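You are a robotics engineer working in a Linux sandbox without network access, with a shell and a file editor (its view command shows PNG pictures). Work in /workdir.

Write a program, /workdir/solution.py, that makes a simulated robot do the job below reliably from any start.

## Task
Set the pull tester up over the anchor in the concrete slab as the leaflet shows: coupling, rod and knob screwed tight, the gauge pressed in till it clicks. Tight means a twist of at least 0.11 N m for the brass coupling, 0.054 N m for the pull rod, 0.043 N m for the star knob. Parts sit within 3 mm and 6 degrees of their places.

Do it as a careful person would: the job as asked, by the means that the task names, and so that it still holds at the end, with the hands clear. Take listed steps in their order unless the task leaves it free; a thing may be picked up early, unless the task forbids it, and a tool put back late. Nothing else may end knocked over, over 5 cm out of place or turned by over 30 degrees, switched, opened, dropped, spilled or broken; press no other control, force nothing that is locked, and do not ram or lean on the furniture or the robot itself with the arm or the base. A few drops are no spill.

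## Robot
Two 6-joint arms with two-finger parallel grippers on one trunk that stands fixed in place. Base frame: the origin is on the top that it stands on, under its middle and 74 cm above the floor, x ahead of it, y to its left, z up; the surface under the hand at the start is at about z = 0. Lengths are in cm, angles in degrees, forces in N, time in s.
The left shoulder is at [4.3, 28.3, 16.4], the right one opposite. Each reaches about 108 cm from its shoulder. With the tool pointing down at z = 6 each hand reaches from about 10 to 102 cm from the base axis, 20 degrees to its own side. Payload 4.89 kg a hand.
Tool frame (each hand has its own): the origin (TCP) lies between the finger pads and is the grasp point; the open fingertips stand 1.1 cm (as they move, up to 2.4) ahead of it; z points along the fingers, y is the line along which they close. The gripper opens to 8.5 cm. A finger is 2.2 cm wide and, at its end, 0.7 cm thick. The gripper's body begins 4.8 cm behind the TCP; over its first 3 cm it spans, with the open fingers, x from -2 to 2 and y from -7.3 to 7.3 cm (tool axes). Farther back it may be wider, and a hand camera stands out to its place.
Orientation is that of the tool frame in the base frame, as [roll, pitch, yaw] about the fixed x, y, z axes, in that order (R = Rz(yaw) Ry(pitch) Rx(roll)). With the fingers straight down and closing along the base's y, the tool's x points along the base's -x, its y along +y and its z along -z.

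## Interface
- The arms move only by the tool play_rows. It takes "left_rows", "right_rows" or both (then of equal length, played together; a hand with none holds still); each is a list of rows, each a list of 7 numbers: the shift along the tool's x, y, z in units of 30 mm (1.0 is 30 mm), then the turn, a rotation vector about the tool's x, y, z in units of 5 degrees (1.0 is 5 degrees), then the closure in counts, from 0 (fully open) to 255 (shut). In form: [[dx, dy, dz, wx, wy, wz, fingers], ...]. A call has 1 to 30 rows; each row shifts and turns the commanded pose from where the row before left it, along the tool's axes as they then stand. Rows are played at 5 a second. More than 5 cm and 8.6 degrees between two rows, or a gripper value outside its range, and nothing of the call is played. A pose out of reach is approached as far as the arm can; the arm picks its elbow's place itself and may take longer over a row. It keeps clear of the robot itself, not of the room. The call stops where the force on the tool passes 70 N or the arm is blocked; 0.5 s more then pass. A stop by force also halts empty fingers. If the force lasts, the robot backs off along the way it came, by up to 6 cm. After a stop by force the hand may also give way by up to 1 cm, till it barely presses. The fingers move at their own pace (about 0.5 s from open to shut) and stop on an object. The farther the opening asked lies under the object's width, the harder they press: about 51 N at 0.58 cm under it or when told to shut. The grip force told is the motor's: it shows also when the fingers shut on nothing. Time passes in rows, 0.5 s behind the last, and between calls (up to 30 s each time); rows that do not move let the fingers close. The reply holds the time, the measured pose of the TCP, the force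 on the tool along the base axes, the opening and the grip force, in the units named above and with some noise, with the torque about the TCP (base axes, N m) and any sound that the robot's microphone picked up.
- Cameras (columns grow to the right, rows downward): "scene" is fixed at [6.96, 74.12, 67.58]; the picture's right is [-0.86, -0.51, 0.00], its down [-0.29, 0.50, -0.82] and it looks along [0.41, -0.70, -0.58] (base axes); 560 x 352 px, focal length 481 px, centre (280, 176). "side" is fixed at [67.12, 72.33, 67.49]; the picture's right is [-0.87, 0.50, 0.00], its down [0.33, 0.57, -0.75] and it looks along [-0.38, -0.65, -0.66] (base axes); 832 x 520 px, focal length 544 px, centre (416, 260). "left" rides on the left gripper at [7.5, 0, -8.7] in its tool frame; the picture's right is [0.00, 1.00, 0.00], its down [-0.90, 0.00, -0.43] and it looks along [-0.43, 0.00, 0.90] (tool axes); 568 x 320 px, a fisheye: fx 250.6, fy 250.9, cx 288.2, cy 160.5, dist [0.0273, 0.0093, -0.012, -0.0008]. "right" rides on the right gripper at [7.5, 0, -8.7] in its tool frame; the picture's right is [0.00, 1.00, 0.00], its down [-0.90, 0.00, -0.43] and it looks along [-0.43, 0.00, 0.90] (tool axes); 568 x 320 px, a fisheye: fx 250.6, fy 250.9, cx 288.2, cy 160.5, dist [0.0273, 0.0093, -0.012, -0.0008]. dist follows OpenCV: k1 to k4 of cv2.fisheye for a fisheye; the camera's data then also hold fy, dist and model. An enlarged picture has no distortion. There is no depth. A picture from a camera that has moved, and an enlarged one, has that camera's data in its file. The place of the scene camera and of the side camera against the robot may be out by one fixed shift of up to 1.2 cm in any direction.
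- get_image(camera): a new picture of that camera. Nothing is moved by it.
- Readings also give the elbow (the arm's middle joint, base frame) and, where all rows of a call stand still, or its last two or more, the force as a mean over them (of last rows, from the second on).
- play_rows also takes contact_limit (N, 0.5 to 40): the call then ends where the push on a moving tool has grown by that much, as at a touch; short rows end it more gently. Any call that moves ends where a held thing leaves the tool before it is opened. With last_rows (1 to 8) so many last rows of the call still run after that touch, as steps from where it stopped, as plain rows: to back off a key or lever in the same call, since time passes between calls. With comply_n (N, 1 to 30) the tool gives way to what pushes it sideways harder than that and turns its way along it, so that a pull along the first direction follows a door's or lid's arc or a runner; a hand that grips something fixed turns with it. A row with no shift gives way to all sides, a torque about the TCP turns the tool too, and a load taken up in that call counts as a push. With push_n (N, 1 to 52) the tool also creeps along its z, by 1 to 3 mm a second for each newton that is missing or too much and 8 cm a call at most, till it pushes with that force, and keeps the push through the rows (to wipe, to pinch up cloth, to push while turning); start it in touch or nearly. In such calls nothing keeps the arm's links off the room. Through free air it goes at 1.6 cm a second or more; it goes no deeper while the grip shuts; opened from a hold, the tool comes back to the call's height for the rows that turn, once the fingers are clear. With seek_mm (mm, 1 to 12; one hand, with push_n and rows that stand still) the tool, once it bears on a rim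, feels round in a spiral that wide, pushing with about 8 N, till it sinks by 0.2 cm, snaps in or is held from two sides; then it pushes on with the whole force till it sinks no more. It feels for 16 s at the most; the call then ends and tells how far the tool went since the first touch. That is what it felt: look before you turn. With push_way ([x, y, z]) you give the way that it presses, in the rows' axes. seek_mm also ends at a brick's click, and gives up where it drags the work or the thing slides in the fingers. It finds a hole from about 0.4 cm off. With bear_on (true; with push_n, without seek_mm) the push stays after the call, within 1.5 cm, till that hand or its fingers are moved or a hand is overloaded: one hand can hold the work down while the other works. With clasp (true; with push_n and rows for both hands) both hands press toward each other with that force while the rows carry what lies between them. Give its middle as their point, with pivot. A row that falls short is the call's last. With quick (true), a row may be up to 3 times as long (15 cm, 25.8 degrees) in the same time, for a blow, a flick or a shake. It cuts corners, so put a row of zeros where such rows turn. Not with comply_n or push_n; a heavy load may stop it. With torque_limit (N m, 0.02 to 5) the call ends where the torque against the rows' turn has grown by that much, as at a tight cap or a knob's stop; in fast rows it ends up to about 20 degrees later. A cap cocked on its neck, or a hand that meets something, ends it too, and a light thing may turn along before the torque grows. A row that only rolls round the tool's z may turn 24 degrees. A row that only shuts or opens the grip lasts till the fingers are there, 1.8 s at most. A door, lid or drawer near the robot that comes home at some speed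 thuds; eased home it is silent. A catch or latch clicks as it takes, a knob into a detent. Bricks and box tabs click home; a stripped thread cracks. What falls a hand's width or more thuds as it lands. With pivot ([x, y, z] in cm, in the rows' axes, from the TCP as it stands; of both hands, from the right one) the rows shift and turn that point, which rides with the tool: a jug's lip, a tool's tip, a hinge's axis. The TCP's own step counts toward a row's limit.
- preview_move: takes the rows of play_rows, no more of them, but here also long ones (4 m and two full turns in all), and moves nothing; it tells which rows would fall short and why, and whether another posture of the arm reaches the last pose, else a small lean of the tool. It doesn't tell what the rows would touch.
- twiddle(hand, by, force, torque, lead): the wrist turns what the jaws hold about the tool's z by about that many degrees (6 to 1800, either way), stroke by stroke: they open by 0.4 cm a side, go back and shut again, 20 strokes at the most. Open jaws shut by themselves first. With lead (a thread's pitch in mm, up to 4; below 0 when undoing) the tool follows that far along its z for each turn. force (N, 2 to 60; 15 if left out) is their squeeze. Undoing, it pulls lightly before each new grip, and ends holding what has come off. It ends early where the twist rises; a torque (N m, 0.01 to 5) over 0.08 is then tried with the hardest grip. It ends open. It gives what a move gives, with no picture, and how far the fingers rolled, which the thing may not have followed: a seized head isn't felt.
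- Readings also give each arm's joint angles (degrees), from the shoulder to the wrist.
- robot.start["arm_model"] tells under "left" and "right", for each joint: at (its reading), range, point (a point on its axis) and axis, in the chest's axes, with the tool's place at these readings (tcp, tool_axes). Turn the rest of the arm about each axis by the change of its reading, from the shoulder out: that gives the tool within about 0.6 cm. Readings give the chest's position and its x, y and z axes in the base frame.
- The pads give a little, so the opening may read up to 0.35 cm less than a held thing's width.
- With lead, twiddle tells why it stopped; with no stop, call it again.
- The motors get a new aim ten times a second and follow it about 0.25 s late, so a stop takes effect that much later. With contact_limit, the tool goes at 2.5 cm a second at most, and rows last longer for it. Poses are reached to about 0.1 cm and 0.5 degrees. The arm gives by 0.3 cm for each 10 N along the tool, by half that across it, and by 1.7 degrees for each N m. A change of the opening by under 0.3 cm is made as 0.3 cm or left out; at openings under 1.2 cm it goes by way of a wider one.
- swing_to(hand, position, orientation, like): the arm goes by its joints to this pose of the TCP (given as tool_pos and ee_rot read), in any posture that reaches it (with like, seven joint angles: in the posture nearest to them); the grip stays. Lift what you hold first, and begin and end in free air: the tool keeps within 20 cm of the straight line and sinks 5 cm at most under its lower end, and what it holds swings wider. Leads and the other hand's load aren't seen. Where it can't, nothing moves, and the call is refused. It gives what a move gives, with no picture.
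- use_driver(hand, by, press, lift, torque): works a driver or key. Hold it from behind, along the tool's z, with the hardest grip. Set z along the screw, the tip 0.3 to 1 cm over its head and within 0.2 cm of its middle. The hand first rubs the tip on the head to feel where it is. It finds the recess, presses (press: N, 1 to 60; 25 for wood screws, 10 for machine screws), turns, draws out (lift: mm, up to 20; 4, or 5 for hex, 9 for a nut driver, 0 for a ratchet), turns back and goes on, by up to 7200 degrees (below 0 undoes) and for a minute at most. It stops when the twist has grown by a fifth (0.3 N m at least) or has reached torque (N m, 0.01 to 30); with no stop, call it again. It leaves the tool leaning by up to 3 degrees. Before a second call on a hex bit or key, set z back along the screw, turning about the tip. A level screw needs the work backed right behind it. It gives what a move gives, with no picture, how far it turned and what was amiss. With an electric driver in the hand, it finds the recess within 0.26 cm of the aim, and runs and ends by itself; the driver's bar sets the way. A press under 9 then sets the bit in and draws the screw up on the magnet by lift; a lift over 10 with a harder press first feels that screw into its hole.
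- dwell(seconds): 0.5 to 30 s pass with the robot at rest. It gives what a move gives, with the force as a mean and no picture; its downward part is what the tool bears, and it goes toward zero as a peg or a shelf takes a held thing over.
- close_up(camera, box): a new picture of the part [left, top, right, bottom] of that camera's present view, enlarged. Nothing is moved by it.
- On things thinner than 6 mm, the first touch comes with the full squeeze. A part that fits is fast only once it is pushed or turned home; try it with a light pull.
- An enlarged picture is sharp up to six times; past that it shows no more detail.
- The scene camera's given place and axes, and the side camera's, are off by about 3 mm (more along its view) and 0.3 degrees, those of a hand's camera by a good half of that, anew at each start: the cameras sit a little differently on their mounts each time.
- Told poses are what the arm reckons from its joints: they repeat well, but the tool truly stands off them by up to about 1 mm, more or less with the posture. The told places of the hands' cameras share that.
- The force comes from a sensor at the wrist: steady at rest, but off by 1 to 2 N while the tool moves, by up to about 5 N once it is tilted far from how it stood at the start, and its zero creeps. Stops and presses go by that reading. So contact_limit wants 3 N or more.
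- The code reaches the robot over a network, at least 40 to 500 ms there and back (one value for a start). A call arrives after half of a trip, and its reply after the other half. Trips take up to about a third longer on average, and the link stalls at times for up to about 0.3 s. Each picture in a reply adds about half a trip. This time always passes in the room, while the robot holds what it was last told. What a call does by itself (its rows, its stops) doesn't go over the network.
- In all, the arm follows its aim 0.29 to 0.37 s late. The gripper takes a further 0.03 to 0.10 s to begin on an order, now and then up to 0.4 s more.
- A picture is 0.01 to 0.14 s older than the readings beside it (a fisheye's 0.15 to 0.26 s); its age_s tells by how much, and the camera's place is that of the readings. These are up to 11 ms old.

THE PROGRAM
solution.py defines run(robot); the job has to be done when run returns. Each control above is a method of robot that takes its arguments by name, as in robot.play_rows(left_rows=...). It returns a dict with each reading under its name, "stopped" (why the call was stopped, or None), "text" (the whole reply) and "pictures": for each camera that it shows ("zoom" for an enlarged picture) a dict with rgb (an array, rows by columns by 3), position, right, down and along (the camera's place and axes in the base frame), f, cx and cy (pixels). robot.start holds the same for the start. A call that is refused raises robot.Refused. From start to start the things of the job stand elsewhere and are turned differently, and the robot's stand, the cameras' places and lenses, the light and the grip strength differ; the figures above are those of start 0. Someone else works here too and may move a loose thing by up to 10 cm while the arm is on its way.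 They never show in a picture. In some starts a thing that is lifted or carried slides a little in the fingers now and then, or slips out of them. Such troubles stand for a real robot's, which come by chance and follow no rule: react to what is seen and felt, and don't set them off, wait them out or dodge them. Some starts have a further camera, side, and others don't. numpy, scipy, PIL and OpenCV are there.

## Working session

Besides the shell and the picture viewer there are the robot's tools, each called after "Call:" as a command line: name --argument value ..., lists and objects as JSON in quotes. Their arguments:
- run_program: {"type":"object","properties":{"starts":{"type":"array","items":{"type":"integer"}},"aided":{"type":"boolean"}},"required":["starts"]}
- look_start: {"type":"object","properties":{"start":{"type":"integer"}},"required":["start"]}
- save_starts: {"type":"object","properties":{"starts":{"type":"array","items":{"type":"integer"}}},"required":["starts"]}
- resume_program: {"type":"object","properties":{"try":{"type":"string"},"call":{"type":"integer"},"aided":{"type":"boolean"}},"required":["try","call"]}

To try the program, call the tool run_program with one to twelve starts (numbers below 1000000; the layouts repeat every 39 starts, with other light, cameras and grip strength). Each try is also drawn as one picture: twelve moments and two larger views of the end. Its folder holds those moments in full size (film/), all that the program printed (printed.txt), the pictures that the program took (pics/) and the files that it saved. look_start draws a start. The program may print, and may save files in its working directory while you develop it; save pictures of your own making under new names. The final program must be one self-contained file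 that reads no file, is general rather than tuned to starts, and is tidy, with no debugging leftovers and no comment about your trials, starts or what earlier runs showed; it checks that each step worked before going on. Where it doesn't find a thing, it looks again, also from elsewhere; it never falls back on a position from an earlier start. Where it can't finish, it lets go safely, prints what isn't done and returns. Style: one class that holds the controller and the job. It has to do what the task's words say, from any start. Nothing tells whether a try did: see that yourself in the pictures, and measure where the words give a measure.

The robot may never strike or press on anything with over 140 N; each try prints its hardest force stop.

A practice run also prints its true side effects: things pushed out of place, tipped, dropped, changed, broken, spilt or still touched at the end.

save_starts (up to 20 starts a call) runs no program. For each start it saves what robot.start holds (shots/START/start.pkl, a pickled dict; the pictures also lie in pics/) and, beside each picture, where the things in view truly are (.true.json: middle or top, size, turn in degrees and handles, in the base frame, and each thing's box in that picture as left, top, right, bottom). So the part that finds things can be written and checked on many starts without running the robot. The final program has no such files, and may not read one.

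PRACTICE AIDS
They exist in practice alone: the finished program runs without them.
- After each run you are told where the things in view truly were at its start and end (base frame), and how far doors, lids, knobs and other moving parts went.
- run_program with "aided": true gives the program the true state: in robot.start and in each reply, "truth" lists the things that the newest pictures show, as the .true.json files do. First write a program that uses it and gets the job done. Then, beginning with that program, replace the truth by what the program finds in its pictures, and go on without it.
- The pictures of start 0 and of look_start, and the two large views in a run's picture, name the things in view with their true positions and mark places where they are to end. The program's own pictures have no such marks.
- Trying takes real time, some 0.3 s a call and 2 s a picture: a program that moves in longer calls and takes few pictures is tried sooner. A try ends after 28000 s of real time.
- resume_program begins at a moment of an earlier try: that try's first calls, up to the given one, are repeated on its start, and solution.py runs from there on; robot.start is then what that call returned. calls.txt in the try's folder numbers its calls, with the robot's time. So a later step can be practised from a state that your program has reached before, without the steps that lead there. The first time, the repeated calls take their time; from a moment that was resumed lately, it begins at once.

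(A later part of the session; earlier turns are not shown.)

```bash
cd /workdir && cat src/d_* src/e_*
```

```text
# ------------------------------------------------------------------------------------------ vision

NOTHING = chosen(pack([tube(1, 0, 1)]), slice(0))
FLAT, LEVEL = np.eye(6)[:, [0, 1, 5]], np.eye(6)[:, [0, 1, 2, 5]]


def make_view(picture, pose, blockers):
    """A picture ready for fitting; blockers are the robot's own solids as they stood."""
    light = cv2.GaussianBlur(np.sqrt(picture['rgb'].astype(np.float32) + 12) * 16, (0, 0), 0.8)
    grain = np.median(np.abs(np.diff(light, 2, axis=1))) * 1.5
    return Record(rgb=picture['rgb'], light=light, floor=max(0.35, 1.3 * grain), pose=pose, blockers=blockers,
                  f=picture['f'], centre=np.array([picture['cx'], picture['cy']]) - 0.5,
                  size=np.array(picture['rgb'].shape[1::-1]), maps=None, known=[])


def project(view, points):
    local = (points - view.pose[:3, 3]) @ view.pose[:3, :3]
    depth = np.maximum(local[..., 2:], 0.5)
    return view.f * local[..., :2] / depth + view.centre, depth[..., 0]


def inside(view, pixels, margin=3):
    return np.all((pixels > margin) & (pixels < view.size - 1 - margin), -1)


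def sample(image, pixels):
    flat = pixels.reshape(len(pixels), -1, 2).astype(np.float32)
    values = cv2.remap(image, flat, None, cv2.INTER_LINEAR, borderMode=cv2.BORDER_REPLICATE)
    return values.reshape(pixels.shape[:-1] + image.shape[2:])


def in_the_way(solids, eye, point, radius):
    """The solids that may hide something within the radius of the point."""
    offset, way = solids.pose[:, :3, 3] - eye, point - eye
    nearest = np.clip(offset @ way / (way @ way), 0, 1)[:, None] * way
    return chosen(solids, length(offset - nearest) < radius + length(solids.half))


def outline(shape, pose, view, others=NOTHING, pitch=3.0):
    """The shape's edges as the view should show them, a sample for about every pitch pixels."""
    edges, eye = shape.edges, carry(inverse(pose), view.pose[:3, 3])
    sight = eye - edges.at
    first, second = np.einsum('ij,ij->i', sight, edges.first) > 0, np.einsum('ij,ij->i', sight, edges.second) > 0
    rim, crease = (first != second) & (edges.bend > 0), first & second & (np.abs(edges.bend) > 0.45)
    index = np.nonzero(rim | crease)[0]
    at = carry(pose, edges.at[index])
    pixel, depth = project(view, at)
    way = (project(view, at + 0.01 * edges.way[index] @ pose[:3, :3].T)[0] - pixel) / 0.01
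    span = length(way) * edges.size[index] * np.where(rim[index], 1.0, 0.6 * edges.bend[index] ** 2)
    keep = np.nonzero(np.diff(np.floor(np.cumsum(span) / pitch), prepend=0) > 0)[0]
    whole = np.maximum(span[keep], pitch)
    free = ~hidden(shape.solids, edges.at[index[keep]], eye)
    keep, whole = keep[free], whole[free]
    free = inside(view, pixel[keep]) & ~hidden(others, at[keep], view.pose[:3, 3], 0.08)
    keep = keep[free]
    return Record(at=at[keep], pixel=pixel[keep], depth=depth[keep], across=unit(way[keep])[:, ::-1] * (1, -1),
                  index=index[keep], share=whole[free] / max(whole.sum(), 1e-9))


def find_edges(view, seen, reach):
    """For each sample, the offsets in pixels and the strengths of the picture's edges across it."""
    stride = max(1.0, reach / 12)
    steps = np.arange(-int(reach / stride) - 3, int(reach / stride) + 4) * stride
    along = seen.across[:, ::-1] * (1, -1)
    strip = sample(view.light, seen.pixel[:, None, None] + steps[:, None, None] * seen.across[:, None, None]
                   + np.array([-2, -1, 0, 1, 2])[:, None] * stride * along[:, None, None])
    middle = strip.mean(2)
    slope = np.sqrt(np.mean((middle[:, 2:] - middle[:, :-2]) ** 2, -1)) / 2
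    sideways = np.sqrt(np.mean((strip[:, 1:-1, 3:].mean(2) - strip[:, 1:-1, :2].mean(2)) ** 2, -1)) / 3
    before, peak, after = slope[:, 1:-3], slope[:, 2:-2], slope[:, 3:-1]
    sharp = peak - 0.8 * np.minimum(np.minimum(slope[:, :-4], slope[:, 4:]), np.minimum(before, after))
    found = (peak >= before) & (peak > after) & (peak > 1.5 * sideways[:, 2:-2]) & (sharp > view.floor)
    offset = steps[3:-3] + stride * (after - before) / (2 * np.maximum(2 * peak - before - after, 1e-6))
    return offset, np.where(found, sharp / (sharp + 2.5 * view.floor), 0)


def match(view, seen, reach):
    """Each sample's likeliest edge: its offset in pixels and its strength."""
    offset, strength = find_edges(view, seen, reach)
    best = np.argmax(strength / (1 + (2.5 * offset / reach) ** 2), 1)[:, None]
    return np.take_along_axis(offset, best, 1)[:, 0], np.take_along_axis(strength, best, 1)[:, 0]


def pull(view, seen, centre):
    """How each sample moves across its edge, in pixels, with a shift and a turn about the centre."""
    flat = (seen.pixel - view.centre) / view.f
    local = np.column_stack([seen.across, -dot(seen.across, flat)]) * (view.f / seen.depth)[:, None]
    way = local @ view.pose[:3, :3].T
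    return np.hstack([way, np.cross(seen.at - centre, way)])


def obstacles(view, world, point, radius):
    return in_the_way(joined([world, view.blockers]), view.pose[:3, 3], point, radius)


def fit(shape, pose, views, world=NOTHING, reaches=(0.4, 0.25, 0.15, 0.08, 0.05), freedom=np.eye(6), prior=None):
    """Moves the pose, along the columns of freedom, till the shape's edges lie on those in the views.

    prior, if given, maps a pose to the rows and wanted values of further equations on the step."""
    others = [obstacles(v, world, carry(pose, shape.middle), shape.radius + 1) for v in views]
    for reach in reaches:
        centre = carry(pose, shape.middle)
        rows, gaps, weights, scales = [], [], [], []
        for view, solids in zip(views, others):
            pixels = view.f / length(centre - view.pose[:3, 3])
            seen = outline(shape, pose, view, solids, max(2.0, pixels * min(shape.radius, 5) / 22))
            if len(seen.at):
                gap, strength = match(view, seen, max(2.0, reach * pixels))
                rows.append(pull(view, seen, centre) / pixels)
                gaps.append(gap / pixels)
                weights.append(strength * seen.share * min(1.0, pixels / 30))
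                scales.append(np.full(len(gap), max(0.7 / pixels, 0.35 * reach)))
        if not rows:
            break
        rows, gaps, weights, scales = np.vstack(rows), np.hstack(gaps), np.hstack(weights), np.hstack(scales)
        stiff = np.diag([1, 1, 1] + [shape.radius ** 2 / 2] * 3) * 2e-4
        bias = np.zeros(6)
        if prior:
            more, wanted = prior(pose, centre)
            stiff, bias = stiff + more.T @ more, more.T @ wanted
        step = np.zeros(6)
        for loose in (3, 1.5, 1, 1):
            weighted = rows.T * weights / (1 + ((gaps - rows @ step) / scales / loose) ** 2) ** 2
            step = freedom @ np.linalg.solve(freedom.T @ (weighted @ rows + stiff) @ freedom,
                                             freedom.T @ (weighted @ gaps + bias))
        pose = about(centre, nudge(step)) @ pose
    return pose


def agreement(shape, pose, views, world=NOTHING):
    """The share of the shape's visible edges that the views show, and how many whole views' worth was visible."""
    centre, found, total = carry(pose, shape.middle), 0.0, 0.0
    for view in views:
        pixels = view.f / length(centre - view.pose[:3, 3])
        seen = outline(shape, pose, view, obstacles(view, world, centre, shape.radius),
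                       max(2.0, pixels * min(shape.radius, 5) / 30))
        if len(seen.at):
            slack = max(0.9, 0.035 * pixels)
            offset, strength = find_edges(view, seen, 2.5 * slack)
            found += seen.share @ (np.minimum(1.6 * strength, 1) * np.exp(-0.5 * (offset / slack) ** 2)).max(1)
            total += seen.share.sum()
    return found / (total + 0.02), total


def lightness(shape, pose, views, world):
    """How light the shape's visible faces are, as a share of the whole views' lightness."""
    points, normals, shares = carry(pose, shape.faces.at), shape.faces.normal @ pose[:3, :3].T, []
    for view in views:
        eye, solids = view.pose[:3, 3], joined([world, view.blockers, placed(shape.solids, pose)])
        shown = points[(dot(normals, unit(eye - points)) > 0.3) & ~hidden(solids, points, eye)]
        if len(shown):
            shares.append(np.median(sample(view.light, project(view, shown)[0])) / np.median(view.light))
    return np.mean(shares or [1.0])


def mouth_votes(cell, pose, views, world):
    """Above 0 if the views show the mouth of the cell's port where the pose has it; the port's other end is plain."""
    disc = np.array([PORT * X + radius * heading(angle) for radius in (0.15, 0.35, 0.55, 0.75) for angle in range(0, 360, 30)])
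    votes = 0.0
    for view, level, side in ((view, *end) for view in views for end in zip(PORT_ENDS, (-1, 1))):
        points, eye = carry(pose, disc + level * Z), view.pose[:3, 3]
        pixels, facing = project(view, points)[0], side * pose[:3, 2] @ unit(eye - points[0])
        solids = joined([world, view.blockers, placed(cell.solids, pose)])
        if facing > 0.2 and inside(view, pixels).all() and not hidden(solids, points, eye).any():
            light = sample(view.light, pixels).mean(-1)
            votes += side * facing * np.sign(light.std() / light.mean() - 0.05)
    return votes


def calibrate(shape, pose, views, world):
    """How far the views agree that the shape is shifted and turned from the pose, and the error of their camera's mount."""
    rows, gaps, centre = [], [], carry(pose, shape.height * Z)
    for view in views:
        seen = fit(shape, pose, [view], world, (0.7, 0.6, 0.5, 0.4, 0.3, 0.25, 0.15, 0.08, 0.05, 0.05), LEVEL)
        axes, trust = view.pose[:3, :3], 1.0 if agreement(shape, seen, [view], world)[0] > 0.5 else 0.1
        rows += [trust * np.hstack([np.eye(3), np.zeros((3, 1)), -axes, np.cross(centre - view.pose[:3, 3], axes.T).T]),
                 trust * 10 * np.hstack([0, 0, 0, 1, 0, 0, 0, -axes[2]])]
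        step = step_of(inverse(pose) @ seen)
        gaps += [trust * (seen[:3, 3] - pose[:3, 3]), trust * 10 * step[5]]
    rows, stiff = np.vstack(rows), 0.02 / np.array([9, 9, 0.15, 0.1, 0.2, 0.2, 0.5, 0.003, 0.003, 0.003])
    found = np.linalg.solve(rows.T @ rows + np.diag(stiff ** 2), rows.T @ np.hstack(gaps))
    return found[:3], math.degrees(found[3]), nudge(found[4:])


def gaze(eyes, point, facings):
    """Tool poses whose camera sees the point from each eye, clear of the fingers, which lie toward the facing."""
    along = unit(point - eyes)
    right = unit(np.cross(facings, along))
    poses = np.tile(np.eye(4), (len(eyes), 1, 1))
    poses[:, :3] = np.stack([right, np.cross(along, right), along, eyes], -1)
    return poses @ turn(X, -13) @ inverse(CAMERA)


def camera_pose(picture):
    return frame(np.array([picture['right'], picture['down'], picture['along']], float).T, picture['position'])


def lens_pixels(picture, local):
    """Where a whole picture, plain or fisheye, shows points given in its camera's frame."""
    angle = np.arctan2(length(local[..., :2]), local[..., 2])
    if 'dist' in picture:
        reach = angle * np.polyval([*picture['dist'][::-1], 1], angle.clip(0, 1.3) ** 2)
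    else:
        reach = np.tan(angle.clip(0, 1.5))
    return unit(local[..., :2]) * reach[..., None] * picture['f'] + (picture['cx'], picture['cy'])


def table_corner(pictures):
    """The far right corner of the table, where the walls meet it: the top is bluer than they are."""
    xs, ys = np.arange(0, 90, 0.5), np.arange(-86, 5, 0.5)
    ground = np.stack(np.meshgrid(xs, ys, [0.0], indexing='ij'), -1)[:, :, 0]
    steps = np.zeros((2, len(xs), len(ys)))
    for picture in pictures:
        pixels = lens_pixels(picture, carry(inverse(camera_pose(picture)), ground))
        colour = np.log(sample(picture['rgb'].astype(np.float32), pixels) + 8)
        shown = np.all((pixels > 0) & (pixels < picture['rgb'].shape[1::-1]), -1) & (colour.max(-1) > 3.5)
        blue = np.where(shown, colour[..., 2] - colour[..., 0], np.nan)
        for axis in (0, 1):
            steps[axis] += np.nan_to_num(np.roll(blue, 2, axis) - np.roll(blue, -2, axis)).clip(-0.3, 0.3)
    score = steps[0, :, ::-1].cumsum(1)[:, ::-1] - steps[1].cumsum(0)
    score = np.where(((xs > 55) & (xs < 86))[:, None] & (ys > -83) & (ys < -47), score, -np.inf)
    far, right = np.unravel_index(np.argmax(score), score.shape)
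    return xs[far], ys[right]


# -------------------------------------------------------------------------------------------- arms

HANDS = ('right', 'left')
OTHER = dict(zip(HANDS, HANDS[::-1]))
MIRROR = {'right': np.eye(4), 'left': np.diag([1.0, -1.0, 1.0, 1.0])}
ROOT = np.array([6.0, -42.0, 16.4])
UPPER, FORE, ASIDE, WRIST, REACH = 42.5, 39.2, 13.4, 10.0, 24.2
LIMITS = np.array([[-160, -88, 12, -60, 18, -168], [160, 105, 157, 265, 162, 168]], float)
LINK_RADII = (6.5, 5.6, 6.4, 4.6, 4.6, 4.6, 4.5)
LINK_BALLS = (4, 9, 4, 10, 4, 4, 4)
CAMERA = frame(np.array([[0, 1, 0], [-0.903, 0, -0.43], [-0.43, 0, 0.903]]).T, (7.5, 0, -8.7))
DOWN = turn(Y, 180)
OPEN = 8.5


def forward(hand, joints):
    """The tool's poses, and the two ends of each link, for rows of joint angles."""
    a = np.radians(np.atleast_2d(joints)).T[:, :, None]
    out = np.cos(a[0]) * X + np.sin(a[0]) * Y
    side = np.cross(Z, out)
    pitch = a[1] + a[2] - a[3] + np.pi / 2
    upper, fore, link, square = (np.sin(t) * out + np.cos(t) * Z for t in (a[1], a[1] + a[2], pitch, pitch + np.pi / 2))
    z = square * np.sin(a[4]) + side * np.cos(a[4])
    x = -link * np.cos(a[5]) - np.cross(z, link) * np.sin(a[5])
    elbow = ROOT + UPPER * upper
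    first = elbow + FORE * fore
    second = first + ASIDE * side
    third = second + WRIST * link
    tools = np.tile(np.eye(4), (len(z), 1, 1))
    tools[:, :3] = np.stack([x, np.cross(z, x), z, third + REACH * z], -1)
    links = np.array([(ROOT + 0 * side, ROOT + 15.5 * side), (ROOT + 13.8 * side, elbow + 13.8 * side),
                      (elbow + 15.5 * side, elbow - side), (elbow + 0.7 * side, first + 0.7 * side),
                      (first - 1.5 * side, second), (second - 1.5 * link, third), (third - 1.5 * z, third + 8 * z)])
    return MIRROR[hand] @ tools @ MIRROR[hand], links.transpose(2, 0, 1, 3) @ MIRROR[hand][:3, :3]


def solve(hand, tools):
    """Joint angles for each tool pose, with the elbow up; NaN where there are none."""
    tools = MIRROR[hand] @ np.reshape(tools, (-1, 4, 4)) @ MIRROR[hand]
    x, z = tools[:, :3, 0], tools[:, :3, 2]
    wrist = tools[:, :3, 3] - REACH * z - ROOT
    with np.errstate(invalid='ignore', divide='ignore'):
        swing = np.arctan2(wrist[:, 1], wrist[:, 0]) - np.arcsin(ASIDE / np.hypot(wrist[:, 0], wrist[:, 1]))
        out = np.cos(swing)[:, None] * X + np.sin(swing)[:, None] * Y
        pitch = np.arctan2(dot(z, out), z[:, 2]) % (2 * np.pi) - np.pi / 2
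        link = np.sin(pitch)[:, None] * out + np.cos(pitch)[:, None] * Z
        r, h = dot(wrist, out) - WRIST * np.sin(pitch), wrist[:, 2] - WRIST * np.cos(pitch)
        elbow = np.arccos((r * r + h * h - UPPER ** 2 - FORE ** 2) / (2 * UPPER * FORE))
        lift = np.arctan2(r, h) - np.arctan2(FORE * np.sin(elbow), UPPER + FORE * np.cos(elbow))
        joints = np.degrees(np.stack([swing, lift, elbow, lift + elbow + np.pi / 2 - pitch,
                                      np.arccos(dot(z, np.cross(Z, out))),
                                      np.arctan2(-dot(x, np.cross(z, link)), -dot(x, link))], -1))
    joints[:, 0] = wrapped(joints[:, 0])
    joints[~np.all((joints >= LIMITS[0]) & (joints <= LIMITS[1]), 1)] = np.nan
    return joints


def fingertip(width):
    """How far the fingertips stand ahead of the TCP at this opening."""
    return min(2.35, math.sqrt(5.7 ** 2 - (width / 2 - 0.5) ** 2) - 3.24)


def finger_solids(width):
    half, tip = width / 2, fingertip(width)
    spans = [(1.1, (half, half + 0.7), (tip - 3.75, tip)), (0.75, (half + 0.7, half + 1.35), (tip - 4.4, tip - 0.65)),
             (1.9, (half + 0.2, half + 1.5), (tip - 5.0, tip - 3.7)), (1.35, (half + 1.5, half + 3.25), (tip - 5.6, tip - 4.3)),
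             (2.0, (2.2, max(half + 3.25, 6.8)), (-9.2, tip - 5.6))]
    return [block((-x, x), side * np.array(ys), zs) for x, ys, zs in spans for side in (1, -1)] + [
        block((-1.9, 1.9), (-2.2, 2.2), (-9.2, -4.85))]


def hand_solids(width):
    return finger_solids(width) + [tube(3.8, -15, -8.6), block((-5.5, -3), (-1.7, 1.7), (-12.2, -8.3)),
                                   block((3.5, 9.9), (-1.3, 1.3), (-11.8, -8.0))]


def skin(solids):
    """Points that cover the surfaces of the solids, closer on the thin ones."""
    points = []
    for pose, half, hole in solids:
        box = np.array([half[0], half[1] or half[0], half[2]])
        spacing = np.clip(1.3 * box.min(), 0.55, 1.6)
        grid = np.stack(np.meshgrid(*(np.linspace(-1, 1, math.ceil(2 * h / spacing) + 1) for h in box)), -1).reshape(-1, 3)
        grid = grid[np.abs(grid).max(1) > 0.999]
        if not half[1]:
            grid[:, :2] = unit(grid[:, :2]) * np.abs(grid[:, :2]).max(1, keepdims=True)
            grid = grid[length(grid[:, :2]) * box[0] >= hole]
        points.append(carry(pose, grid * box))
    return np.vstack(points)


@functools.lru_cache
def hand_skin(tenths):
    return skin(hand_solids(tenths / 10))


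@functools.lru_cache
def hand_corners(tenths):
    return hand_skin(tenths)[np.unique(np.argmax(hand_skin(tenths) @ SIGHTS.T, 0))]


def rod_between(start, end, radius):
    pose = shift((start + end) / 2) @ aligned(Z, end - start)
    return pose, (radius, 0.0, length(end - start) / 2 + 0.7 * radius), 0.0


def link_solids(hand, joints):
    return pack([rod_between(*ends, radius) for ends, radius in zip(forward(hand, joints)[1][0], LINK_RADII)])


def link_balls(links):
    """Centres (row, ball, xyz) and radii of balls that fill the links."""
    centres = [links[:, i, :1] + np.linspace(0, 1, n)[:, None] * (links[:, i, 1:] - links[:, i, :1])
               for i, n in enumerate(LINK_BALLS)]
    return np.concatenate(centres, 1), np.repeat(LINK_RADII, LINK_BALLS)


def gaps(bodies, points, radii=0.0, horizon=3.0):
    """For each row of points, the least gap to any of the bodies, up to the horizon."""
    flat, radii = points.reshape(-1, 3), np.broadcast_to(radii, points.shape[:-1]).ravel()
    least, pad = np.full(len(flat), horizon), horizon + radii.max()
    for solids in bodies:
        extent = (np.abs(solids.pose[:, :3, :3]) @ np.where(solids.half > 0, solids.half, solids.half[:, :1])[..., None])[..., 0]
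        low, high = (solids.pose[:, :3, 3] - extent).min(0) - pad, (solids.pose[:, :3, 3] + extent).max(0) + pad
        near = np.nonzero((flat[:, 2] < high[2]) & (flat[:, 0] > low[0]) & (flat[:, 0] < high[0])
                          & (flat[:, 1] > low[1]) & (flat[:, 1] < high[1]))[0]
        least[near] = np.minimum(least[near], distance(solids, flat[near]) - radii[near])
    return least.reshape(len(points), -1).min(1)


def spread(poses, points):
    """The points as each of the poses carries them."""
    return points @ poses[:, :3, :3].transpose(0, 2, 1) + poses[:, None, :3, 3]


def line(start, end, step=4.0):
    """Poses from start (left out) to end, a row apart."""
    way = step_of(inverse(start) @ end)
    count = max(1, math.ceil(max(length(way[:3]) / step, math.degrees(length(way[3:])) / (2 * step))))
    return np.array([start @ nudge(way * (i + 1) / count) for i in range(count)])


def sweep(hand, corners):
    """Joint angles along straight lines through the corners (the first left out), a row apart."""
    rows = []
    for start, end in zip(corners, corners[1:]):
        tools = forward(hand, np.linspace(start, end, 21))[0]
        steps = np.linalg.inv(tools[:-1]) @ tools[1:]
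        turns = np.degrees(Rotation.from_matrix(steps[:, :3, :3]).magnitude())
        effort = np.cumsum(np.hstack([0, np.maximum(length(steps[:, :3, 3]) / 4.4, turns / 7.8)
                                      .clip(np.abs(end - start).max() / 200 + 1e-6)]))
        shares = np.interp(np.linspace(0, effort[-1], math.ceil(effort[-1]) + 1)[1:], effort, np.linspace(0, 1, 21))
        rows.append(start + shares[:, None] * (end - start))
    return np.vstack(rows)


FIXTURES = [pack([tube(7.7, 0, 10.5, 0, ROOT[:2] * (1, side)), tube(6.3, 10, 23.5, 0, ROOT[:2] * (1, side))]) for side in (1, -1)] + [
    pack([tube(5.3, 0, 8.2), block((-12, 6.8), (-2.8, 2.8), (7.8, 11.7))]),
    pack([rod_between(np.array(a, float), np.array(b, float), 2.6)
          for a, b in (((0, 0, 11), (-19, 0, 75)), ((-19, 0, 75), (0, 0, 105)))])]
# The window sill and what may stand on the next bench, from the table's far right corner.
FURNITURE = pack([block((-7, 0), (111, 200), (12, 22)), block((-95, 0), (135, 200), (0, 22))])
```

```bash
cd /workdir && cat src/f_* src/g_*
```

```text
# ------------------------------------------------------------------------------------------ search

SLANTS = 8
CELL = 6
SKY = 500.0
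# Each colour's warmth, greenness and lightness against the table top's, and how far they stray.
TINTS = np.array([((0.16, 0, -0.05), (0.13, 0.05, 0.7)), ((1.35, 0.3, -0.65), (0.55, 0.14, 0.8)),
                  ((1.15, -0.05, -0.5), (0.35, 0.05, 0.7)), ((-0.33, -0.02, -0.7), (0.16, 0.05, 0.6)),
                  ((0.2, 0, -1.15), (0.2, 0.06, 0.45)), ((0.25, 0, 0.25), (0.11, 0.04, 0.5)),
                  ((0.76, 0.05, -0.3), (0.16, 0.04, 0.7)), ((0.33, 0.01, -0.2), (0.11, 0.04, 0.6))], np.float32)


def stencils(shape):
    """For each line of sight, a few points of the shape's outline and of its faces."""
    if shape.stencils is None:
        rows, faces = [], shape.faces
        for sight in SIGHTS:
            eye = shape.middle + 50 * sight
            view = Record(pose=shift(eye) @ aligned(Z, -sight), f=600, centre=np.full(2, 999), size=np.full(2, 1999))
            seen = outline(shape, np.eye(4), view, pitch=1.0)
            shown = (faces.normal @ sight).clip(0) * ~hidden(shape.solids, faces.at, eye) + 1e-9
            edge, face = (np.searchsorted(np.cumsum(odds), (np.arange(count) + 0.5) / count * odds.sum())
                          for odds, count in ((seen.share, 40), (shown, 16)))
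            rows.append((np.vstack([seen.at[edge], faces.at[face]]), shape.edges.way[seen.index[edge]], faces.colour[face]))
        at, way, colour = map(np.array, zip(*rows))
        shape.stencils = Record(at=at.astype(np.float32), way=way.astype(np.float32), colour=colour)
    return shape.stencils


def edge_maps(view):
    """How surely an edge runs through each pixel, in each of the slants."""
    u, v = np.meshgrid(*[np.arange(-5, 6, dtype=np.float32)] * 2)
    slopes = []
    for c, s, _ in (heading(180 * k / SLANTS) for k in range(SLANTS)):
        along, across = u * c + v * s, v * c - u * s
        kernel = across * np.exp(-along ** 2 / 10 - across ** 2)
        slopes.append(np.sqrt(cv2.transform(cv2.filter2D(view.light, -1, kernel / np.sum(kernel * across)) ** 2, np.ones((1, 3)) / 3)))
    sharp = np.array([slope - 1.2 * slopes[k - SLANTS // 2] - 0.9 * cv2.GaussianBlur(slope, (0, 0), 3.0)
                      for k, slope in enumerate(slopes)]) - 0.3 * view.floor
    return sharp.clip(0) / (sharp.clip(0) + 1.2 * view.floor)


def table_points(view):
    """Where the rays through a coarse grid of the view's pixels meet the table top."""
    pixels = np.stack(np.meshgrid(*(np.arange(CELL / 2, side + CELL / 2, CELL) for side in view.size)), -1)
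    rays = np.dstack([(pixels - view.centre) / view.f, np.ones(pixels.shape[:2])]) @ view.pose[:3, :3].T
    depth = view.pose[2, 3] / np.maximum(-rays[..., 2], 0.1)
    return view.pose[:3, 3] + depth[..., None] * rays, depth


def study(view, things):
    """Readies the view's maps for a search among what the known things leave unexplained."""
    eye, (ground, depth) = view.pose[:3, 3], table_points(view)

    def blot(solids):
        solids = in_the_way(solids, eye, ground[len(ground) // 2, len(ground) // 2], length(ground[0, 0] - ground[-1, -1]) / 2)
        view.depth = np.minimum(view.depth, depth * (1 - cover(solids, ground.reshape(-1, 3), eye).reshape(depth.shape)))

    if view.maps is None:
        view.depth, view.levels = depth, {}
        blot(view.blockers)
        logs = np.log(cv2.resize(view.rgb, tuple(view.size // 2), interpolation=cv2.INTER_AREA).astype(np.float32) + 6)
        tint = logs @ np.array([[1, -0.5, 1 / 3], [0, 1, 1 / 3], [-1, -0.5, 1 / 3]], np.float32)
        coarse = cv2.resize(tint, depth.shape[::-1], interpolation=cv2.INTER_AREA)
        bare = coarse[view.depth >= np.minimum(depth, np.median(view.depth / depth) * depth)]
        tint -= np.median(bare[np.abs(bare[:, 0] - np.percentile(bare[:, 0], 20)) < 0.1], 0)
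        colours = [1 / (1 + dot((tint - mean) / stray, (tint - mean) / stray) ** 2 / 4) for mean, stray in TINTS]
        view.maps = np.vstack([halved(edge_maps(view), np.maximum), colours]).astype(np.float32)
    for thing in things:
        if not any(thing.pose is pose for pose in view.known):
            view.known.append(thing.pose)
            view.levels = {}
            blot(placed(thing.shape.solids, thing.pose))
            seen, keep = outline(thing.shape, thing.pose, view, pitch=1.5), np.ones(view.maps.shape[1:], np.float32)
            for pixel, along, away in zip(seen.pixel / 2, seen.across[:, ::-1] * (1, -1), seen.depth):
                ends = np.round([pixel + side * along * 0.15 * view.f / away / 2 for side in (1, -1)]).astype(int).tolist()
                cv2.line(keep, *ends, 0.3, max(2, round(0.12 * view.f / away)))
            view.maps[:SLANTS] *= keep


def halved(maps, merge):
    maps = maps[:, :maps.shape[1] // 2 * 2, :maps.shape[2] // 2 * 2]
    return merge(merge(maps[:, ::2, ::2], maps[:, 1::2, ::2]), merge(maps[:, ::2, 1::2], maps[:, 1::2, 1::2]))


def blurred(view, level):
    """The view's maps in cells of 2 ** level pixels; an edge counts by what it has over the clutter round it."""
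    if level not in view.levels:
        edges, colours = view.maps[:SLANTS], view.maps[SLANTS:]
        for _ in range(level - 1):
            edges, colours = halved(edges, np.maximum), halved(colours, np.add) / 4
        edges = [np.maximum(edge, 1.5 * cv2.GaussianBlur(edge, (0, 0), 0.8)).clip(0, 1) for edge in edges]
        clutter = cv2.GaussianBlur(np.mean(edges, 0), (0, 0), 2.0)
        view.levels[level] = np.vstack([edges - clutter, 0.7 * colours])
    return view.levels[level]


def glance(shape, poses, views, blur):
    """How well the views show the shape's edges and colours at each pose, give or take the blur."""
    stencil, found, weight = stencils(shape), np.zeros(len(poses)), np.zeros(len(poses))
    centres, count = poses[:, :3, :3] @ shape.middle + poses[:, :3, 3], stencil.way.shape[1]
    shares = np.repeat([0.7 / count, 0.3 / stencil.colour.shape[1]], [count, stencil.colour.shape[1]]).astype(np.float32)
    for view in views:
        pixels, depth = project(view, centres)
        near = np.nonzero(inside(view, pixels, -0.5 * shape.radius * view.f / depth[:, None]))[0]
        for some in np.array_split(near, len(near) // 4000 + 1) if len(near) else ():
            level = int(np.clip(round(math.log2(blur * view.f / np.median(depth[near]))), 1, 5))
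            maps = blurred(view, level)
            local = (inverse(view.pose) @ poses[some]).astype(np.float32)
            sights = ((view.pose[:3, 3] - centres[some])[:, None] @ poses[some, :3, :3])[:, 0]
            index, axes = np.argmax(sights @ SIGHTS.T, 1), local[:, :3, :3]
            x, y, z = (axes @ stencil.at[index].transpose(0, 2, 1) + local[:, :3, 3:]).transpose(1, 0, 2)
            a, b, c = (axes @ stencil.way[index].transpose(0, 2, 1)).transpose(1, 0, 2)
            x, y = x / z, y / z
            slant = np.rint(np.arctan2(b - y[:, :count] * c, a - x[:, :count] * c) * (SLANTS / np.pi)).astype(int) % SLANTS
            u, v = (np.floor(t * view.f + float(middle) + 0.5).astype(int) for t, middle in zip((x, y), view.centre))
            shown = (u >= 0) & (v >= 0) & (u >> level < maps.shape[2]) & (v >> level < maps.shape[1])
            u, v = u * shown, v * shown
            shown &= z < view.depth[v // CELL, u // CELL] + 1.0
            found[some] += (maps[np.hstack([slant, SLANTS + stencil.colour[index]]), v >> level, u >> level] * shown) @ shares
            weight[some] += shown @ shares
    return found / (weight + 0.4)


def relief(things, on_parts=False):
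    """The height that a part can lie at, as a function of places; where none can lie, it is out of all sight."""
    tops = [(shift(ROOT * (1, side, 0)), (7.7, 0), SKY) for side in (1, -1)] + [(np.eye(4), (5.3, 0), SKY)]
    for thing in things:
        if thing.kind == 'leaflet':
            tops.append((thing.pose, (9.9, 21.2), SKY))
        elif thing.kind in BASES or on_parts and thing.pose[2, 2] > 0.98:
            solids = placed(thing.shape.solids, thing.pose)
            tops += [(pose, half, pose[2, 3] + half[2]) for pose, half in zip(solids.pose, solids.half)
                     if min(half[0], half[1] or half[0]) > (2 if thing.kind in BASES else 1.1)]

    def height(points):
        found = np.zeros(points.shape[:-1])
        for pose, half, top in tops:
            x, y = np.moveaxis(np.abs((points[..., :2] - pose[:2, 3]) @ pose[:2, :2]), -1, 0)
            found = np.maximum(found, top * ((x < half[0] - 0.3) & (y < half[1] - 0.3) if half[1]
                                             else np.hypot(x, y) < half[0] - 0.3))
        return found
    return height


def resting(shape, axes, spots, height):
    """Poses with these axes and their middles over the spots, lowered till they rest."""
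    poses = np.tile(np.eye(4), (len(axes), 1, 1))
    poses[:, :3, :3], poses[:, :2, 3] = axes, spots[:, :2] - axes[:, :2] @ shape.middle
    points = spread(poses, shape.corners)
    poses[:, 2, 3] = (height(points) - points[..., 2]).max(1)
    return poses


def leaders(scores, spots, radius, count, each=1):
    """Indices of the best scores, at most so many in each of so many neighbourhoods."""
    order, best = np.argsort(-scores), []
    while len(order) and len(best) < count:
        near = length(spots[order, :2] - spots[order[0], :2]) < radius
        best.append(order[near][:each])
        order = order[~near]
    return np.concatenate(best)


def search(shape, views, spots, height, random, tumbled=False, count=8):
    """The likeliest poses of the shape, with its middle near one of the spots, and their scores."""
    coarse = 1.3 if shape.radius > 9 else min(0.67, shape.radius / 6)
    apart = max(2.0, 0.5 * shape.radius)

    def trial(axes, spots, blur):
        poses = resting(shape, axes, spots, height)
        return Record(pose=poses, spot=spots, score=glance(shape, poses, views, blur))

    def fittest(pool, young):
        return chosen(pool, pool.score.reshape(-1, young).argmax(1) + np.arange(0, len(pool.score), young))

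    def rolled(count, widths):
        return Rotation.from_rotvec(random.normal(size=(count, 3)) * np.radians(widths)).as_matrix()

    def around(spots, repeats, width):
        return np.repeat(spots, repeats, 0) + random.uniform(-width, width, (len(spots) * repeats, 3)) * (1, 1, 0)

    def shaken(pool, blur, width, slide=0.0, young=40):
        axes, spots = np.repeat(pool.pose[:, :3, :3], young, 0), around(pool.spot, young, width + slide)
        free = (axes[:, 2:, 2] < 0.9999) | (Z > 0)
        axes = rolled(len(axes), math.degrees(width / shape.radius) * free) @ axes
        axes[::young], spots[::young] = pool.pose[:, :3, :3], pool.spot
        return fittest(trial(axes, spots, blur), young)

    def spun(pool, blur):
        turns = spins(*range(0, max(shape.period, 1), 5))
        poses = (pool.pose[:, None] @ turns).reshape(-1, 4, 4)
        return fittest(trial(poses[:, :3, :3], spread(poses, shape.middle[None])[:, 0], blur), len(turns))

    first = trial(rolled(len(spots), (0, 0, 999)), spots, coarse)
    seeds, pools = spots[leaders(first.score, spots, apart, 2 * count)], []
    for lean, repeats in ((0, 60 + 8 * shape.period), (15, 1500), (120, 1500))[:3 if tumbled else 1]:
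        spots = around(seeds, repeats, min((0.6 if lean else 0.3) * shape.radius, 2.5))
        pool = trial(rolled(len(spots), (lean, lean, 0)) @ rolled(len(spots), (0, 0, 999)), spots, coarse)
        pools.append(chosen(pool, leaders(pool.score, spots, apart, count, 4)))
    pool = shaken(shaken(joined(pools), coarse, coarse), coarse / 2, 0.7 * coarse)
    pool = shaken(pool, coarse, 0.0, 0.4 * shape.radius, 160)
    pool = spun(shaken(shaken(pool, coarse / 2, 0.7 * coarse), coarse / 2, 0.4 * coarse), coarse / 2)
    pool = shaken(shaken(pool, 0.17, 0.25 * coarse), 0.17, 0.07)
    return chosen(pool, np.argsort(-pool.score))


def variants(shape, pose, views, random, count=4000):
    """The few poses near this one, turned about its axis, higher or lower, that the views bear out best."""
    steps = np.tile(np.eye(4), (count, 1, 1))
    steps[:, :3, :3] = Rotation.from_euler('zxy', random.normal(size=(count, 3)) * (180, 3, 3), degrees=True).as_matrix()
    steps[:, :3, 3] = random.normal(size=(count, 3)) * (0.15, 0.15, 1.0)
    return (pose @ steps)[np.argsort(-glance(shape, pose @ steps, views, 0.25))[:3]]


# ------------------------------------------------------------------------------------------ grasps

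LEANS = (0, 180, *(side * lean for lean in (10, 20, 32, 45, 58, 72, 90, 110, 130, 155) for side in (1, -1)))
DEPTHS = (0.1, 0.25, 0.4, 0.6, 0.85, 1.15, 1.5)


def grasps(shape):
    """The ways to take the shape: poses of the tool in its frame, and what speaks against each.

    The fingers close across the shape's axis, straight from its top at a lean of 0, or else on its two ends."""
    found = []

    def add(poses, **facts):
        found.append(Record(pose=poses, **{key: np.full(len(poses), value) for key, value in dict(facts, family=len(found)).items()}))

    if shape.grasps is None:
        for rank, (width, low, high, turns) in enumerate(shape.holds):
            band, span, tip = np.linspace(low, high, 31)[:, None] * Z, high - low, fingertip(width)
            levels = np.linspace(low, high, 2 * math.ceil(span / 2.8) + 1)[1::2]
            off_centre = turns[0, :3, 3].any()
            for lean, level, depth, aside in itertools.product(LEANS, levels, DEPTHS, (0, 0.5, -0.5)):
                pose = shift(0, 0, level) @ turn(Y, lean) @ shift(aside, 0, tip - depth) @ DOWN
                x, _, z = carry(inverse(pose), band).T
                bite = span * np.mean((np.abs(x) < 1.0) & (z < tip - 0.1) & (z > tip - 3.6))
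                if bite > 0.4 * min(span, 1.6):
                    cost = (3 * max(0, 1 - bite / min(span, 2.2)) + 0.8 * (lean != 0) + abs(lean) / 60 + 1.6 * abs(aside)
                            + 0.2 * abs(depth - min(span / 2 + 0.25, 1.2)) + 1.5 * rank + 3 * off_centre)
                    add(turns @ pose, width=width, lean=max(abs(lean), 55 * off_centre), straight=not (lean or aside), cost=cost)
        for side, depth in itertools.product((90, -90), DEPTHS[2:6] if 3 < shape.height < 7 else ()):
            pose = shift(0, 0, shape.height / 2) @ turn(X, side) @ shift(0, 0, fingertip(shape.height) - depth) @ DOWN
            add(SPINS @ pose, width=shape.height, lean=150, straight=False, cost=4.5 - depth)
        shape.grasps = joined(found)
    return shape.grasps


def tightness(gap):
    """What speaks against passing something by this gap."""
    return np.where(gap > 0, 14 * np.maximum(0.5 - gap, 0) ** 2, np.inf)


def receding(pose, way, steps):
    return np.array([shift(way * step) @ pose for step in steps])
```

```bash
cd /workdir && cat src/m_*
```

```text
# --------------------------------------------------------------------------------------------- job

PARKS = np.array([(swing, lift, lift + 90 + bend, 90 + 2 * lift + bend, 90, 0) for swing in (0, 30, -25, 60, 90)
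                  for lift, bend in ((-20, 0), (-5, -40))], float)
ROOMY = 2.0
PATIENCE = 12000
OVER_ALL, OVER_PARTS, OVER_TABLE = 29.0, 12.0, 8.0
SURE, SEEN = 0.62, 0.45
BERTHS = dict(rod=shift(ROD_HOLE, 1.8), washer=shift(PEG, 2.3))
REVERSIBLE = ('bearing', 'washer')
PLAIN = (*REVERSIBLE, 'coupling', 'leg')
SPARES, SLIGHT = (1.3, 0.8), 0.9
STEPS_OUT = np.array([0, 0.25, 0.8, 1.5, 2.5, 3.7, 5, 6.5, 8, 10, 12, 14, 16, 18, 20])

# In the leaflet's order: each part's height in its seat, and how far over that it first meets it and may come to rest.
SEATS = dict(coupling=(6.8, 1.1, 0.95), rod=(9.2, 1.1, 1.6), leg=(7.0, 1.45, 0.4), bridge=(12.45, 7.4, 0.3),
             cell=(14.62, 5.25, 0.4), bearing=(17.42, 2.45, 0.7), washer=(18.52, 1.35, 0.7), knob=(18.85, 1.1, 1.5),
             gauge=(15.8, 1.3, 1.0))
TWISTS = dict(coupling=0.22, rod=0.12, knob=0.1)
PITCH, FIRST_TURN = 0.175, 150


def place_of(poses, costs=0.0, entry=0.0, slack=0.6, above=0.0, twist=0):
    """Where a thing may be put: it is let go at most above over one of the poses, or screwed on by the twist first."""
    return Record(poses=poses, costs=costs, entry=entry, slack=slack, above=above, twist=twist)


def closure_for(width):
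    return int(np.clip(round(255 * (1 - (width - 0.05) / OPEN)), 0, 255))


def clicked(reply):
    return any(sound in line for line in reply['text'].splitlines() if 'heard' in line for sound in ('snap', 'click'))


def middle_of(thing):
    return carry(thing.pose, thing.shape.middle)


def name_of(thing):
    return thing.kind.replace('_', ' ')


class PullTesterJob:
    def __init__(self, robot):
        self.robot, self.state = robot, robot.start
        self.shapes = build_models()
        self.random = np.random.default_rng(0)
        self.things = [Record(kind=kind, shape=self.shapes[kind], pose=None, last=None, fast=False, deliveries=0)
                       for kind in (*BASES, 'leaflet', *PARTS)]
        self.slab, self.rod_holder = self.things[:2]
        self.offset = dict.fromkeys(HANDS, np.zeros(3))
        self.closure = dict.fromkeys(HANDS, 0)
        self.load = dict.fromkeys(HANDS)
        self.mount = dict.fromkeys(HANDS, np.eye(4))
        self.trail = {hand: [self.joints(hand)] for hand in HANDS}
        far, right = table_corner([robot.start['pictures'][camera] for camera in ('scene', *HANDS)])
        self.floor = OVER_ALL
        self.active = 'right'
        self.aim, self.failures = None, []
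        self.room = np.array([[-28.0, right - 0.5, 0.0], [far + 0.5, 75.0, 130.0]])

    # ------------------------------------------------------------------------------------ readings

    def tool(self, hand):
        axes = Rotation.from_euler('xyz', self.state[hand + '_ee_rot'], degrees=True).as_matrix()
        return frame(axes, self.state[hand + '_tool_pos'] + self.offset[hand])

    def joints(self, hand):
        return np.delete(np.array(self.state[hand + '_joint angles'], float), 2)

    def width(self, hand):
        return float(np.clip(self.state[hand + '_width'], 0, OPEN))

    def force(self, hand):
        return np.array(self.state.get(hand + '_mean force', self.state[hand + '_force']), float)

    # ----------------------------------------------------------------------------------- clearance

    def known(self, without=()):
        apart = [id(thing) for thing in (*without, *self.load.values())]
        return [thing for thing in self.things if id(thing) not in apart and thing.pose is not None]

    def bodies(self, without=()):
        return [placed(thing.shape.solids, thing.pose) for thing in self.known(without)]

    def world(self, without=()):
        return joined([NOTHING, *self.bodies(without)])

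    def arm_bodies(self, hand, joints=None):
        joints = self.joints(hand) if joints is None else joints
        tool, load = forward(hand, joints)[0][0], self.load[hand]
        return [link_solids(hand, joints), placed(pack(hand_solids(self.width(hand))), tool)] + (
            [placed(load.shape.solids, tool @ load.grip)] if load else [])

    def hand_points(self, hand):
        points, load = hand_skin(round(10 * self.width(hand))), self.load[hand]
        return np.vstack([points, carry(load.grip, load.shape.hull)]) if load else points

    def corner(self):
        """The table's far right corner."""
        return np.array([self.room[1, 0], self.room[0, 1], 0.0])

    def room_gaps(self, points, radii=0.0):
        walls = (np.minimum(points - self.room[0], self.room[1] - points).min(-1) - radii).min(1)
        return np.minimum(walls, gaps([placed(FURNITURE, shift(self.corner()))], points, radii, 16.0))

    def hand_gaps(self, tools, points, without=(), horizon=3.0):
        points = spread(tools, points)
        return np.min([gaps(self.bodies(without) + FIXTURES, points, 0.0, horizon), self.room_gaps(points),
                       points[..., 2].min(1) - self.floor], 0)

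    def link_gaps(self, hand, joints, width=OPEN):
        """What the links keep from the things and the room, and the arm from the robot's body, beyond the least they need."""
        tools, links = forward(hand, joints)
        balls, radii = link_balls(links)
        around = np.minimum(gaps(self.bodies(), balls[:, 3:], radii[3:], 6.5) - 3, self.room_gaps(balls[:, 3:], radii[3:]) - 1)
        fixtures = [solids for index, solids in enumerate(FIXTURES) if index != HANDS.index(hand)]
        grip = spread(tools, hand_corners(round(10 * width)))
        own = length(grip[:, :, None] - balls[:, None, :27]) - radii[:27] - np.repeat([1.8, 3.1], [4, 23])
        folded = length(balls[:, 27:, None] - balls[:, None, :13]) - radii[27:, None] - radii[:13]
        body = np.min([gaps(fixtures, balls[:, 3:], radii[3:], 4.0) - 2.5, gaps(FIXTURES[:2], grip) - 1.7,
                       own.min((1, 2)), folded.min((1, 2)) - 2], 0)
        return np.minimum(around, 4 * body)

    def arms_gaps(self, hand, joints, other=None):
        """What this arm keeps from the other, beyond the least it needs."""
        tools, links = forward(hand, joints)
        bodies = self.arm_bodies(OTHER[hand], other)
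        return np.minimum(gaps(bodies, *link_balls(links), 12.0),
                          gaps(bodies, spread(tools, self.hand_points(hand)[::4]), 0.0, 12.0)) - 2.5

    def clearance(self, hand, joints, alone=False):
        least = np.minimum(self.link_gaps(hand, joints), self.hand_gaps(forward(hand, joints)[0], self.hand_points(hand)))
        return least if alone else np.minimum(least, self.arms_gaps(hand, joints))

    # -------------------------------------------------------------------------------------- motion

    def play(self, hand, poses, still=2, **options):
        """Plays a row to each pose and then the still rows; returns why it stopped early, if it did."""
        poses, rows = [self.tool(hand), *poses], []
        for before, after in zip(poses, poses[1:]):
            step = step_of(inverse(before) @ after)
            rows.append([*(step[:3] / 3).tolist(), *(np.degrees(step[3:]) / 5).tolist(), self.closure[hand]])
        rows += [[0] * 6 + [self.closure[hand]]] * still
        for first in range(0, len(rows), 30):
            self.state = self.robot.play_rows(**{hand + '_rows': rows[first:first + 30]}, **options)
            if self.state['stopped']:
                return self.state['stopped']
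        return None

    def glide(self, hand, pose, step=3.0, **options):
        return self.play(hand, line(self.tool(hand), pose, step), **options)

    def push(self, hand, force, **options):
        """Pushes straight down, allowing for the arm giving twice as much along the tool as across it."""
        self.play(hand, [], 5, push_n=force, push_way=unit(-self.tool(hand)[2, :3] * (1, 1, 2)).tolist(), **options)

    def set_fingers(self, hand, width):
        self.closure[hand] = closure_for(width)
        self.play(hand, [], 2)
        return self.width(hand)

    def route(self, hand, goal):
        """Postures that lead clear of everything to the goal, picked from earlier and random ones; None if none do."""
        start = self.joints(hand)
        ends = forward(hand, [start, goal])[0]
        margins = np.minimum(self.clearance(hand, [start, goal]), ROOMY) - 0.2

        def free(rows):
            away = length(forward(hand, rows)[0][:, None, :3, 3] - ends[:, :3, 3])
            return self.clearance(hand, rows) >= np.minimum((margins + 0.1 * away).min(1), ROOMY - 0.2)

        def clear(a, b):
            rows = np.linspace(a, b, 2 * len(sweep(hand, [a, b])) + 1)
            return all(free(rows[first::4]).all() for first in (2, 0, 1, 3) if first < len(rows))

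        if clear(start, goal):
            return [start, goal]
        shifts = [rise * Z + aside * self.random.normal(size=3) for aside in (0, 3, 5, 7) for rise in (5, 10, 16, 22, 29)]
        spreads = self.random.uniform(0.2, 1, (90, 1)) * self.random.normal((0, -12, -12, -12, 0, 0), (30, 20, 30, 25, 10, 25), (90, 6))
        vias = np.vstack([solve(hand, [shift(by) @ ends for by in shifts]), np.linspace(start, goal, 90) + spreads,
                          self.trail[hand][-14:]])
        vias = vias[np.all((vias >= LIMITS[0]) & (vias <= LIMITS[1]), 1)]
        nodes = np.vstack([start, goal, vias[free(vias)]])
        places = forward(hand, nodes)[0][:, :3, 3]
        swings, heights = np.abs(nodes[:, None] - nodes).max(2), places[:, None, 2] + places[:, 2]
        costs = (length(places[:, None] - places) + swings / 5) * (1 + heights / 100) + (swings / 30) ** 2 + 2
        passed = set()
        for _ in range(400):
            onward, path = dijkstra(costs, indices=1, return_predecessors=True)[1], [0]
            while path[-1] != 1:
                path.append(onward[path[-1]])
                if path[-1] < 0:
                    return None
            for a, b in zip(path, path[1:]):
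                if (a, b) not in passed and not clear(nodes[a], nodes[b]):
                    costs[a, b] = costs[b, a] = np.inf
                    break
                passed.add((a, b))
            else:
                return list(nodes[path])
        return None

    def follow(self, hand, rows):
        tools = forward(hand, rows)[0]
        stopped = self.play(hand, tools)
        miss = step_of(inverse(tools[-1]) @ self.tool(hand))
        if self.load[hand] and not self.holds(hand):
            raise RuntimeError(f'the {name_of(self.load[hand])} slipped out of the fingers')
        if stopped or length(miss[:3]) > 0.6 or length(miss[3:]) > 0.04:
            raise RuntimeError(f'the {hand} arm did not get where it was sent')

    def go(self, hand, goal):
        """Takes the arm to these joint angles if there is a free way, and says whether there was."""
        corners = self.route(hand, goal) if self.clearance(hand, goal)[0] > 0 else None
        if corners:
            self.trail[hand] += corners[1:]
            self.follow(hand, sweep(hand, corners))
        return bool(corners)

    def make_way(self, hand, needed, sights):
        """Parks the other arm where it leaves this one room for the needed joint angles, and hides none of the sights."""
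        other, eye = OTHER[hand], (forward(hand, needed[-1])[0][0] @ CAMERA)[:3, 3]

        def room(park):
            return min(self.arms_gaps(hand, needed, park).min(), 9) - 4 * hidden(link_solids(other, park), sights, eye, -2).any()

        now = room(self.joints(other))
        if now < 7:
            parks = [park for park in PARKS if self.clearance(other, park)[0] > 1 and room(park) > now + 1]
            any(self.go(other, park) for park in sorted(parks, key=room, reverse=True)[:3])

    def travel(self, hand, pose, then=(), sights=np.zeros((0, 3)), insist=True):
        """Takes the tool to the pose; then names further poses that the other arm must leave room for."""
        goal, further = solve(hand, pose)[0], solve(hand, then)
        if np.isnan(goal).any() or np.isnan(further).any():
            raise RuntimeError(f'a place is out of the {hand} arm\'s reach')
        for untangle in (False, True)[:1 + insist]:
            for arm in (hand, OTHER[hand], hand) * untangle:
                any(self.go(arm, park) for park in PARKS[:2])
            self.make_way(hand, np.vstack([np.linspace(self.joints(hand), goal, 6), further]), sights)
            if self.arms_gaps(hand, np.vstack([goal, further])).min() > 0 and self.go(hand, goal):
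                self.active = hand
                return
        raise RuntimeError(f'the {hand} arm has no free way')

    # ------------------------------------------------------------------------------------- looking

    def blockers(self, hand):
        """The robot's solids that may stand in the view of this hand's camera."""
        return joined([placed(pack(finger_solids(self.width(hand) - 0.1)), self.tool(hand)), *FIXTURES,
                       chosen(link_solids(hand, self.joints(hand)), slice(4)), *self.arm_bodies(OTHER[hand])])

    def snap(self, hand, point, radius):
        """An enlarged picture, by this hand's camera, of what lies within the radius of the point."""
        lens = self.robot.start['pictures'][hand]
        local = carry(inverse(self.tool(hand) @ CAMERA), point)
        middle = lens_pixels(lens, local)
        half = np.clip(lens['f'] * math.atan2(radius, length(local)), 47, 150)
        middle = np.clip(middle, half, np.array(lens['rgb'].shape[1::-1]) - half)
        box = np.round(np.hstack([middle - half, middle + half])).astype(int).tolist()
        picture = self.robot.close_up(camera=hand, box=box)['pictures']['zoom']
        view = make_view(picture, self.tool(hand) @ CAMERA @ self.mount[hand], self.blockers(hand))
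        view.hand, view.tool = hand, self.tool(hand)
        return view

    def behold(self, point, radius, away, slant, hands=HANDS, unlike=(), facing=None, thing=None):
        """A picture of the point from about that far away and that slant, and not from where the unlike ones are."""
        rays = np.array([Z] + [unit(Z + math.tan(math.radians(ring)) * heading(angle))
                               for ring in (9, 18, 27, 36, 46) for angle in range(0, 360, 30)])
        eyes = np.vstack([point + rays * away * scale for scale in (1, 1.35)])
        costs = np.repeat([0, 2.0], len(rays)) + np.tile(np.abs(np.degrees(np.arccos(rays[:, 2])) - slant) / 9, 2)
        for view in unlike:
            costs += 12 * np.maximum(0.65 - length(unit(eyes - point) - unit(view.pose[:3, 3] - point)), 0)
        marks = carry(thing.pose, thing.shape.hull[::len(thing.shape.hull) // 16 + 1]) if thing else point[None]
        world = joined(self.bodies([thing]) + FIXTURES)
        world = world if thing else chosen(world, distances(world, marks)[:, 0] > 0.8)
        costs += 7 * np.array([hidden(world, marks, eye).mean() for eye in eyes])
        facings = np.tile([heading(angle) for angle in range(0, 360, 30)], (len(eyes), 1))
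        eyes, costs = np.repeat(eyes, 12, 0), np.repeat(costs, 12)
        tools = gaze(eyes, point, facings)
        costs += 3 * (1 + tools[:, 2, 2]) + (0 if facing is None else 8 * (1 - facings @ facing))
        options = []
        for hand in hands:
            joints = solve(hand, tools)
            effort = costs + np.abs(joints - self.joints(hand)).max(1) / 70 + 1.5 * (hand != self.active)
            options += [(effort[i], hand, i, joints[i]) for i in np.nonzero(~np.isnan(effort))[0]]
        failures = 0
        for _, hand, index, joints in sorted(options, key=lambda option: option[:3]):
            if (hidden(chosen(link_solids(hand, joints), slice(4)), point[None], eyes[index], -1.5)[0]
                    or self.link_gaps(hand, joints)[0] < 1 or self.clearance(hand, joints, alone=True)[0] < ROOMY):
                continue
            try:
                self.travel(hand, tools[index], sights=point[None], insist=failures == 3)
                return self.snap(hand, point, radius)
            except RuntimeError:
                failures += 1
                if failures == 4:
                    break
        return None
```

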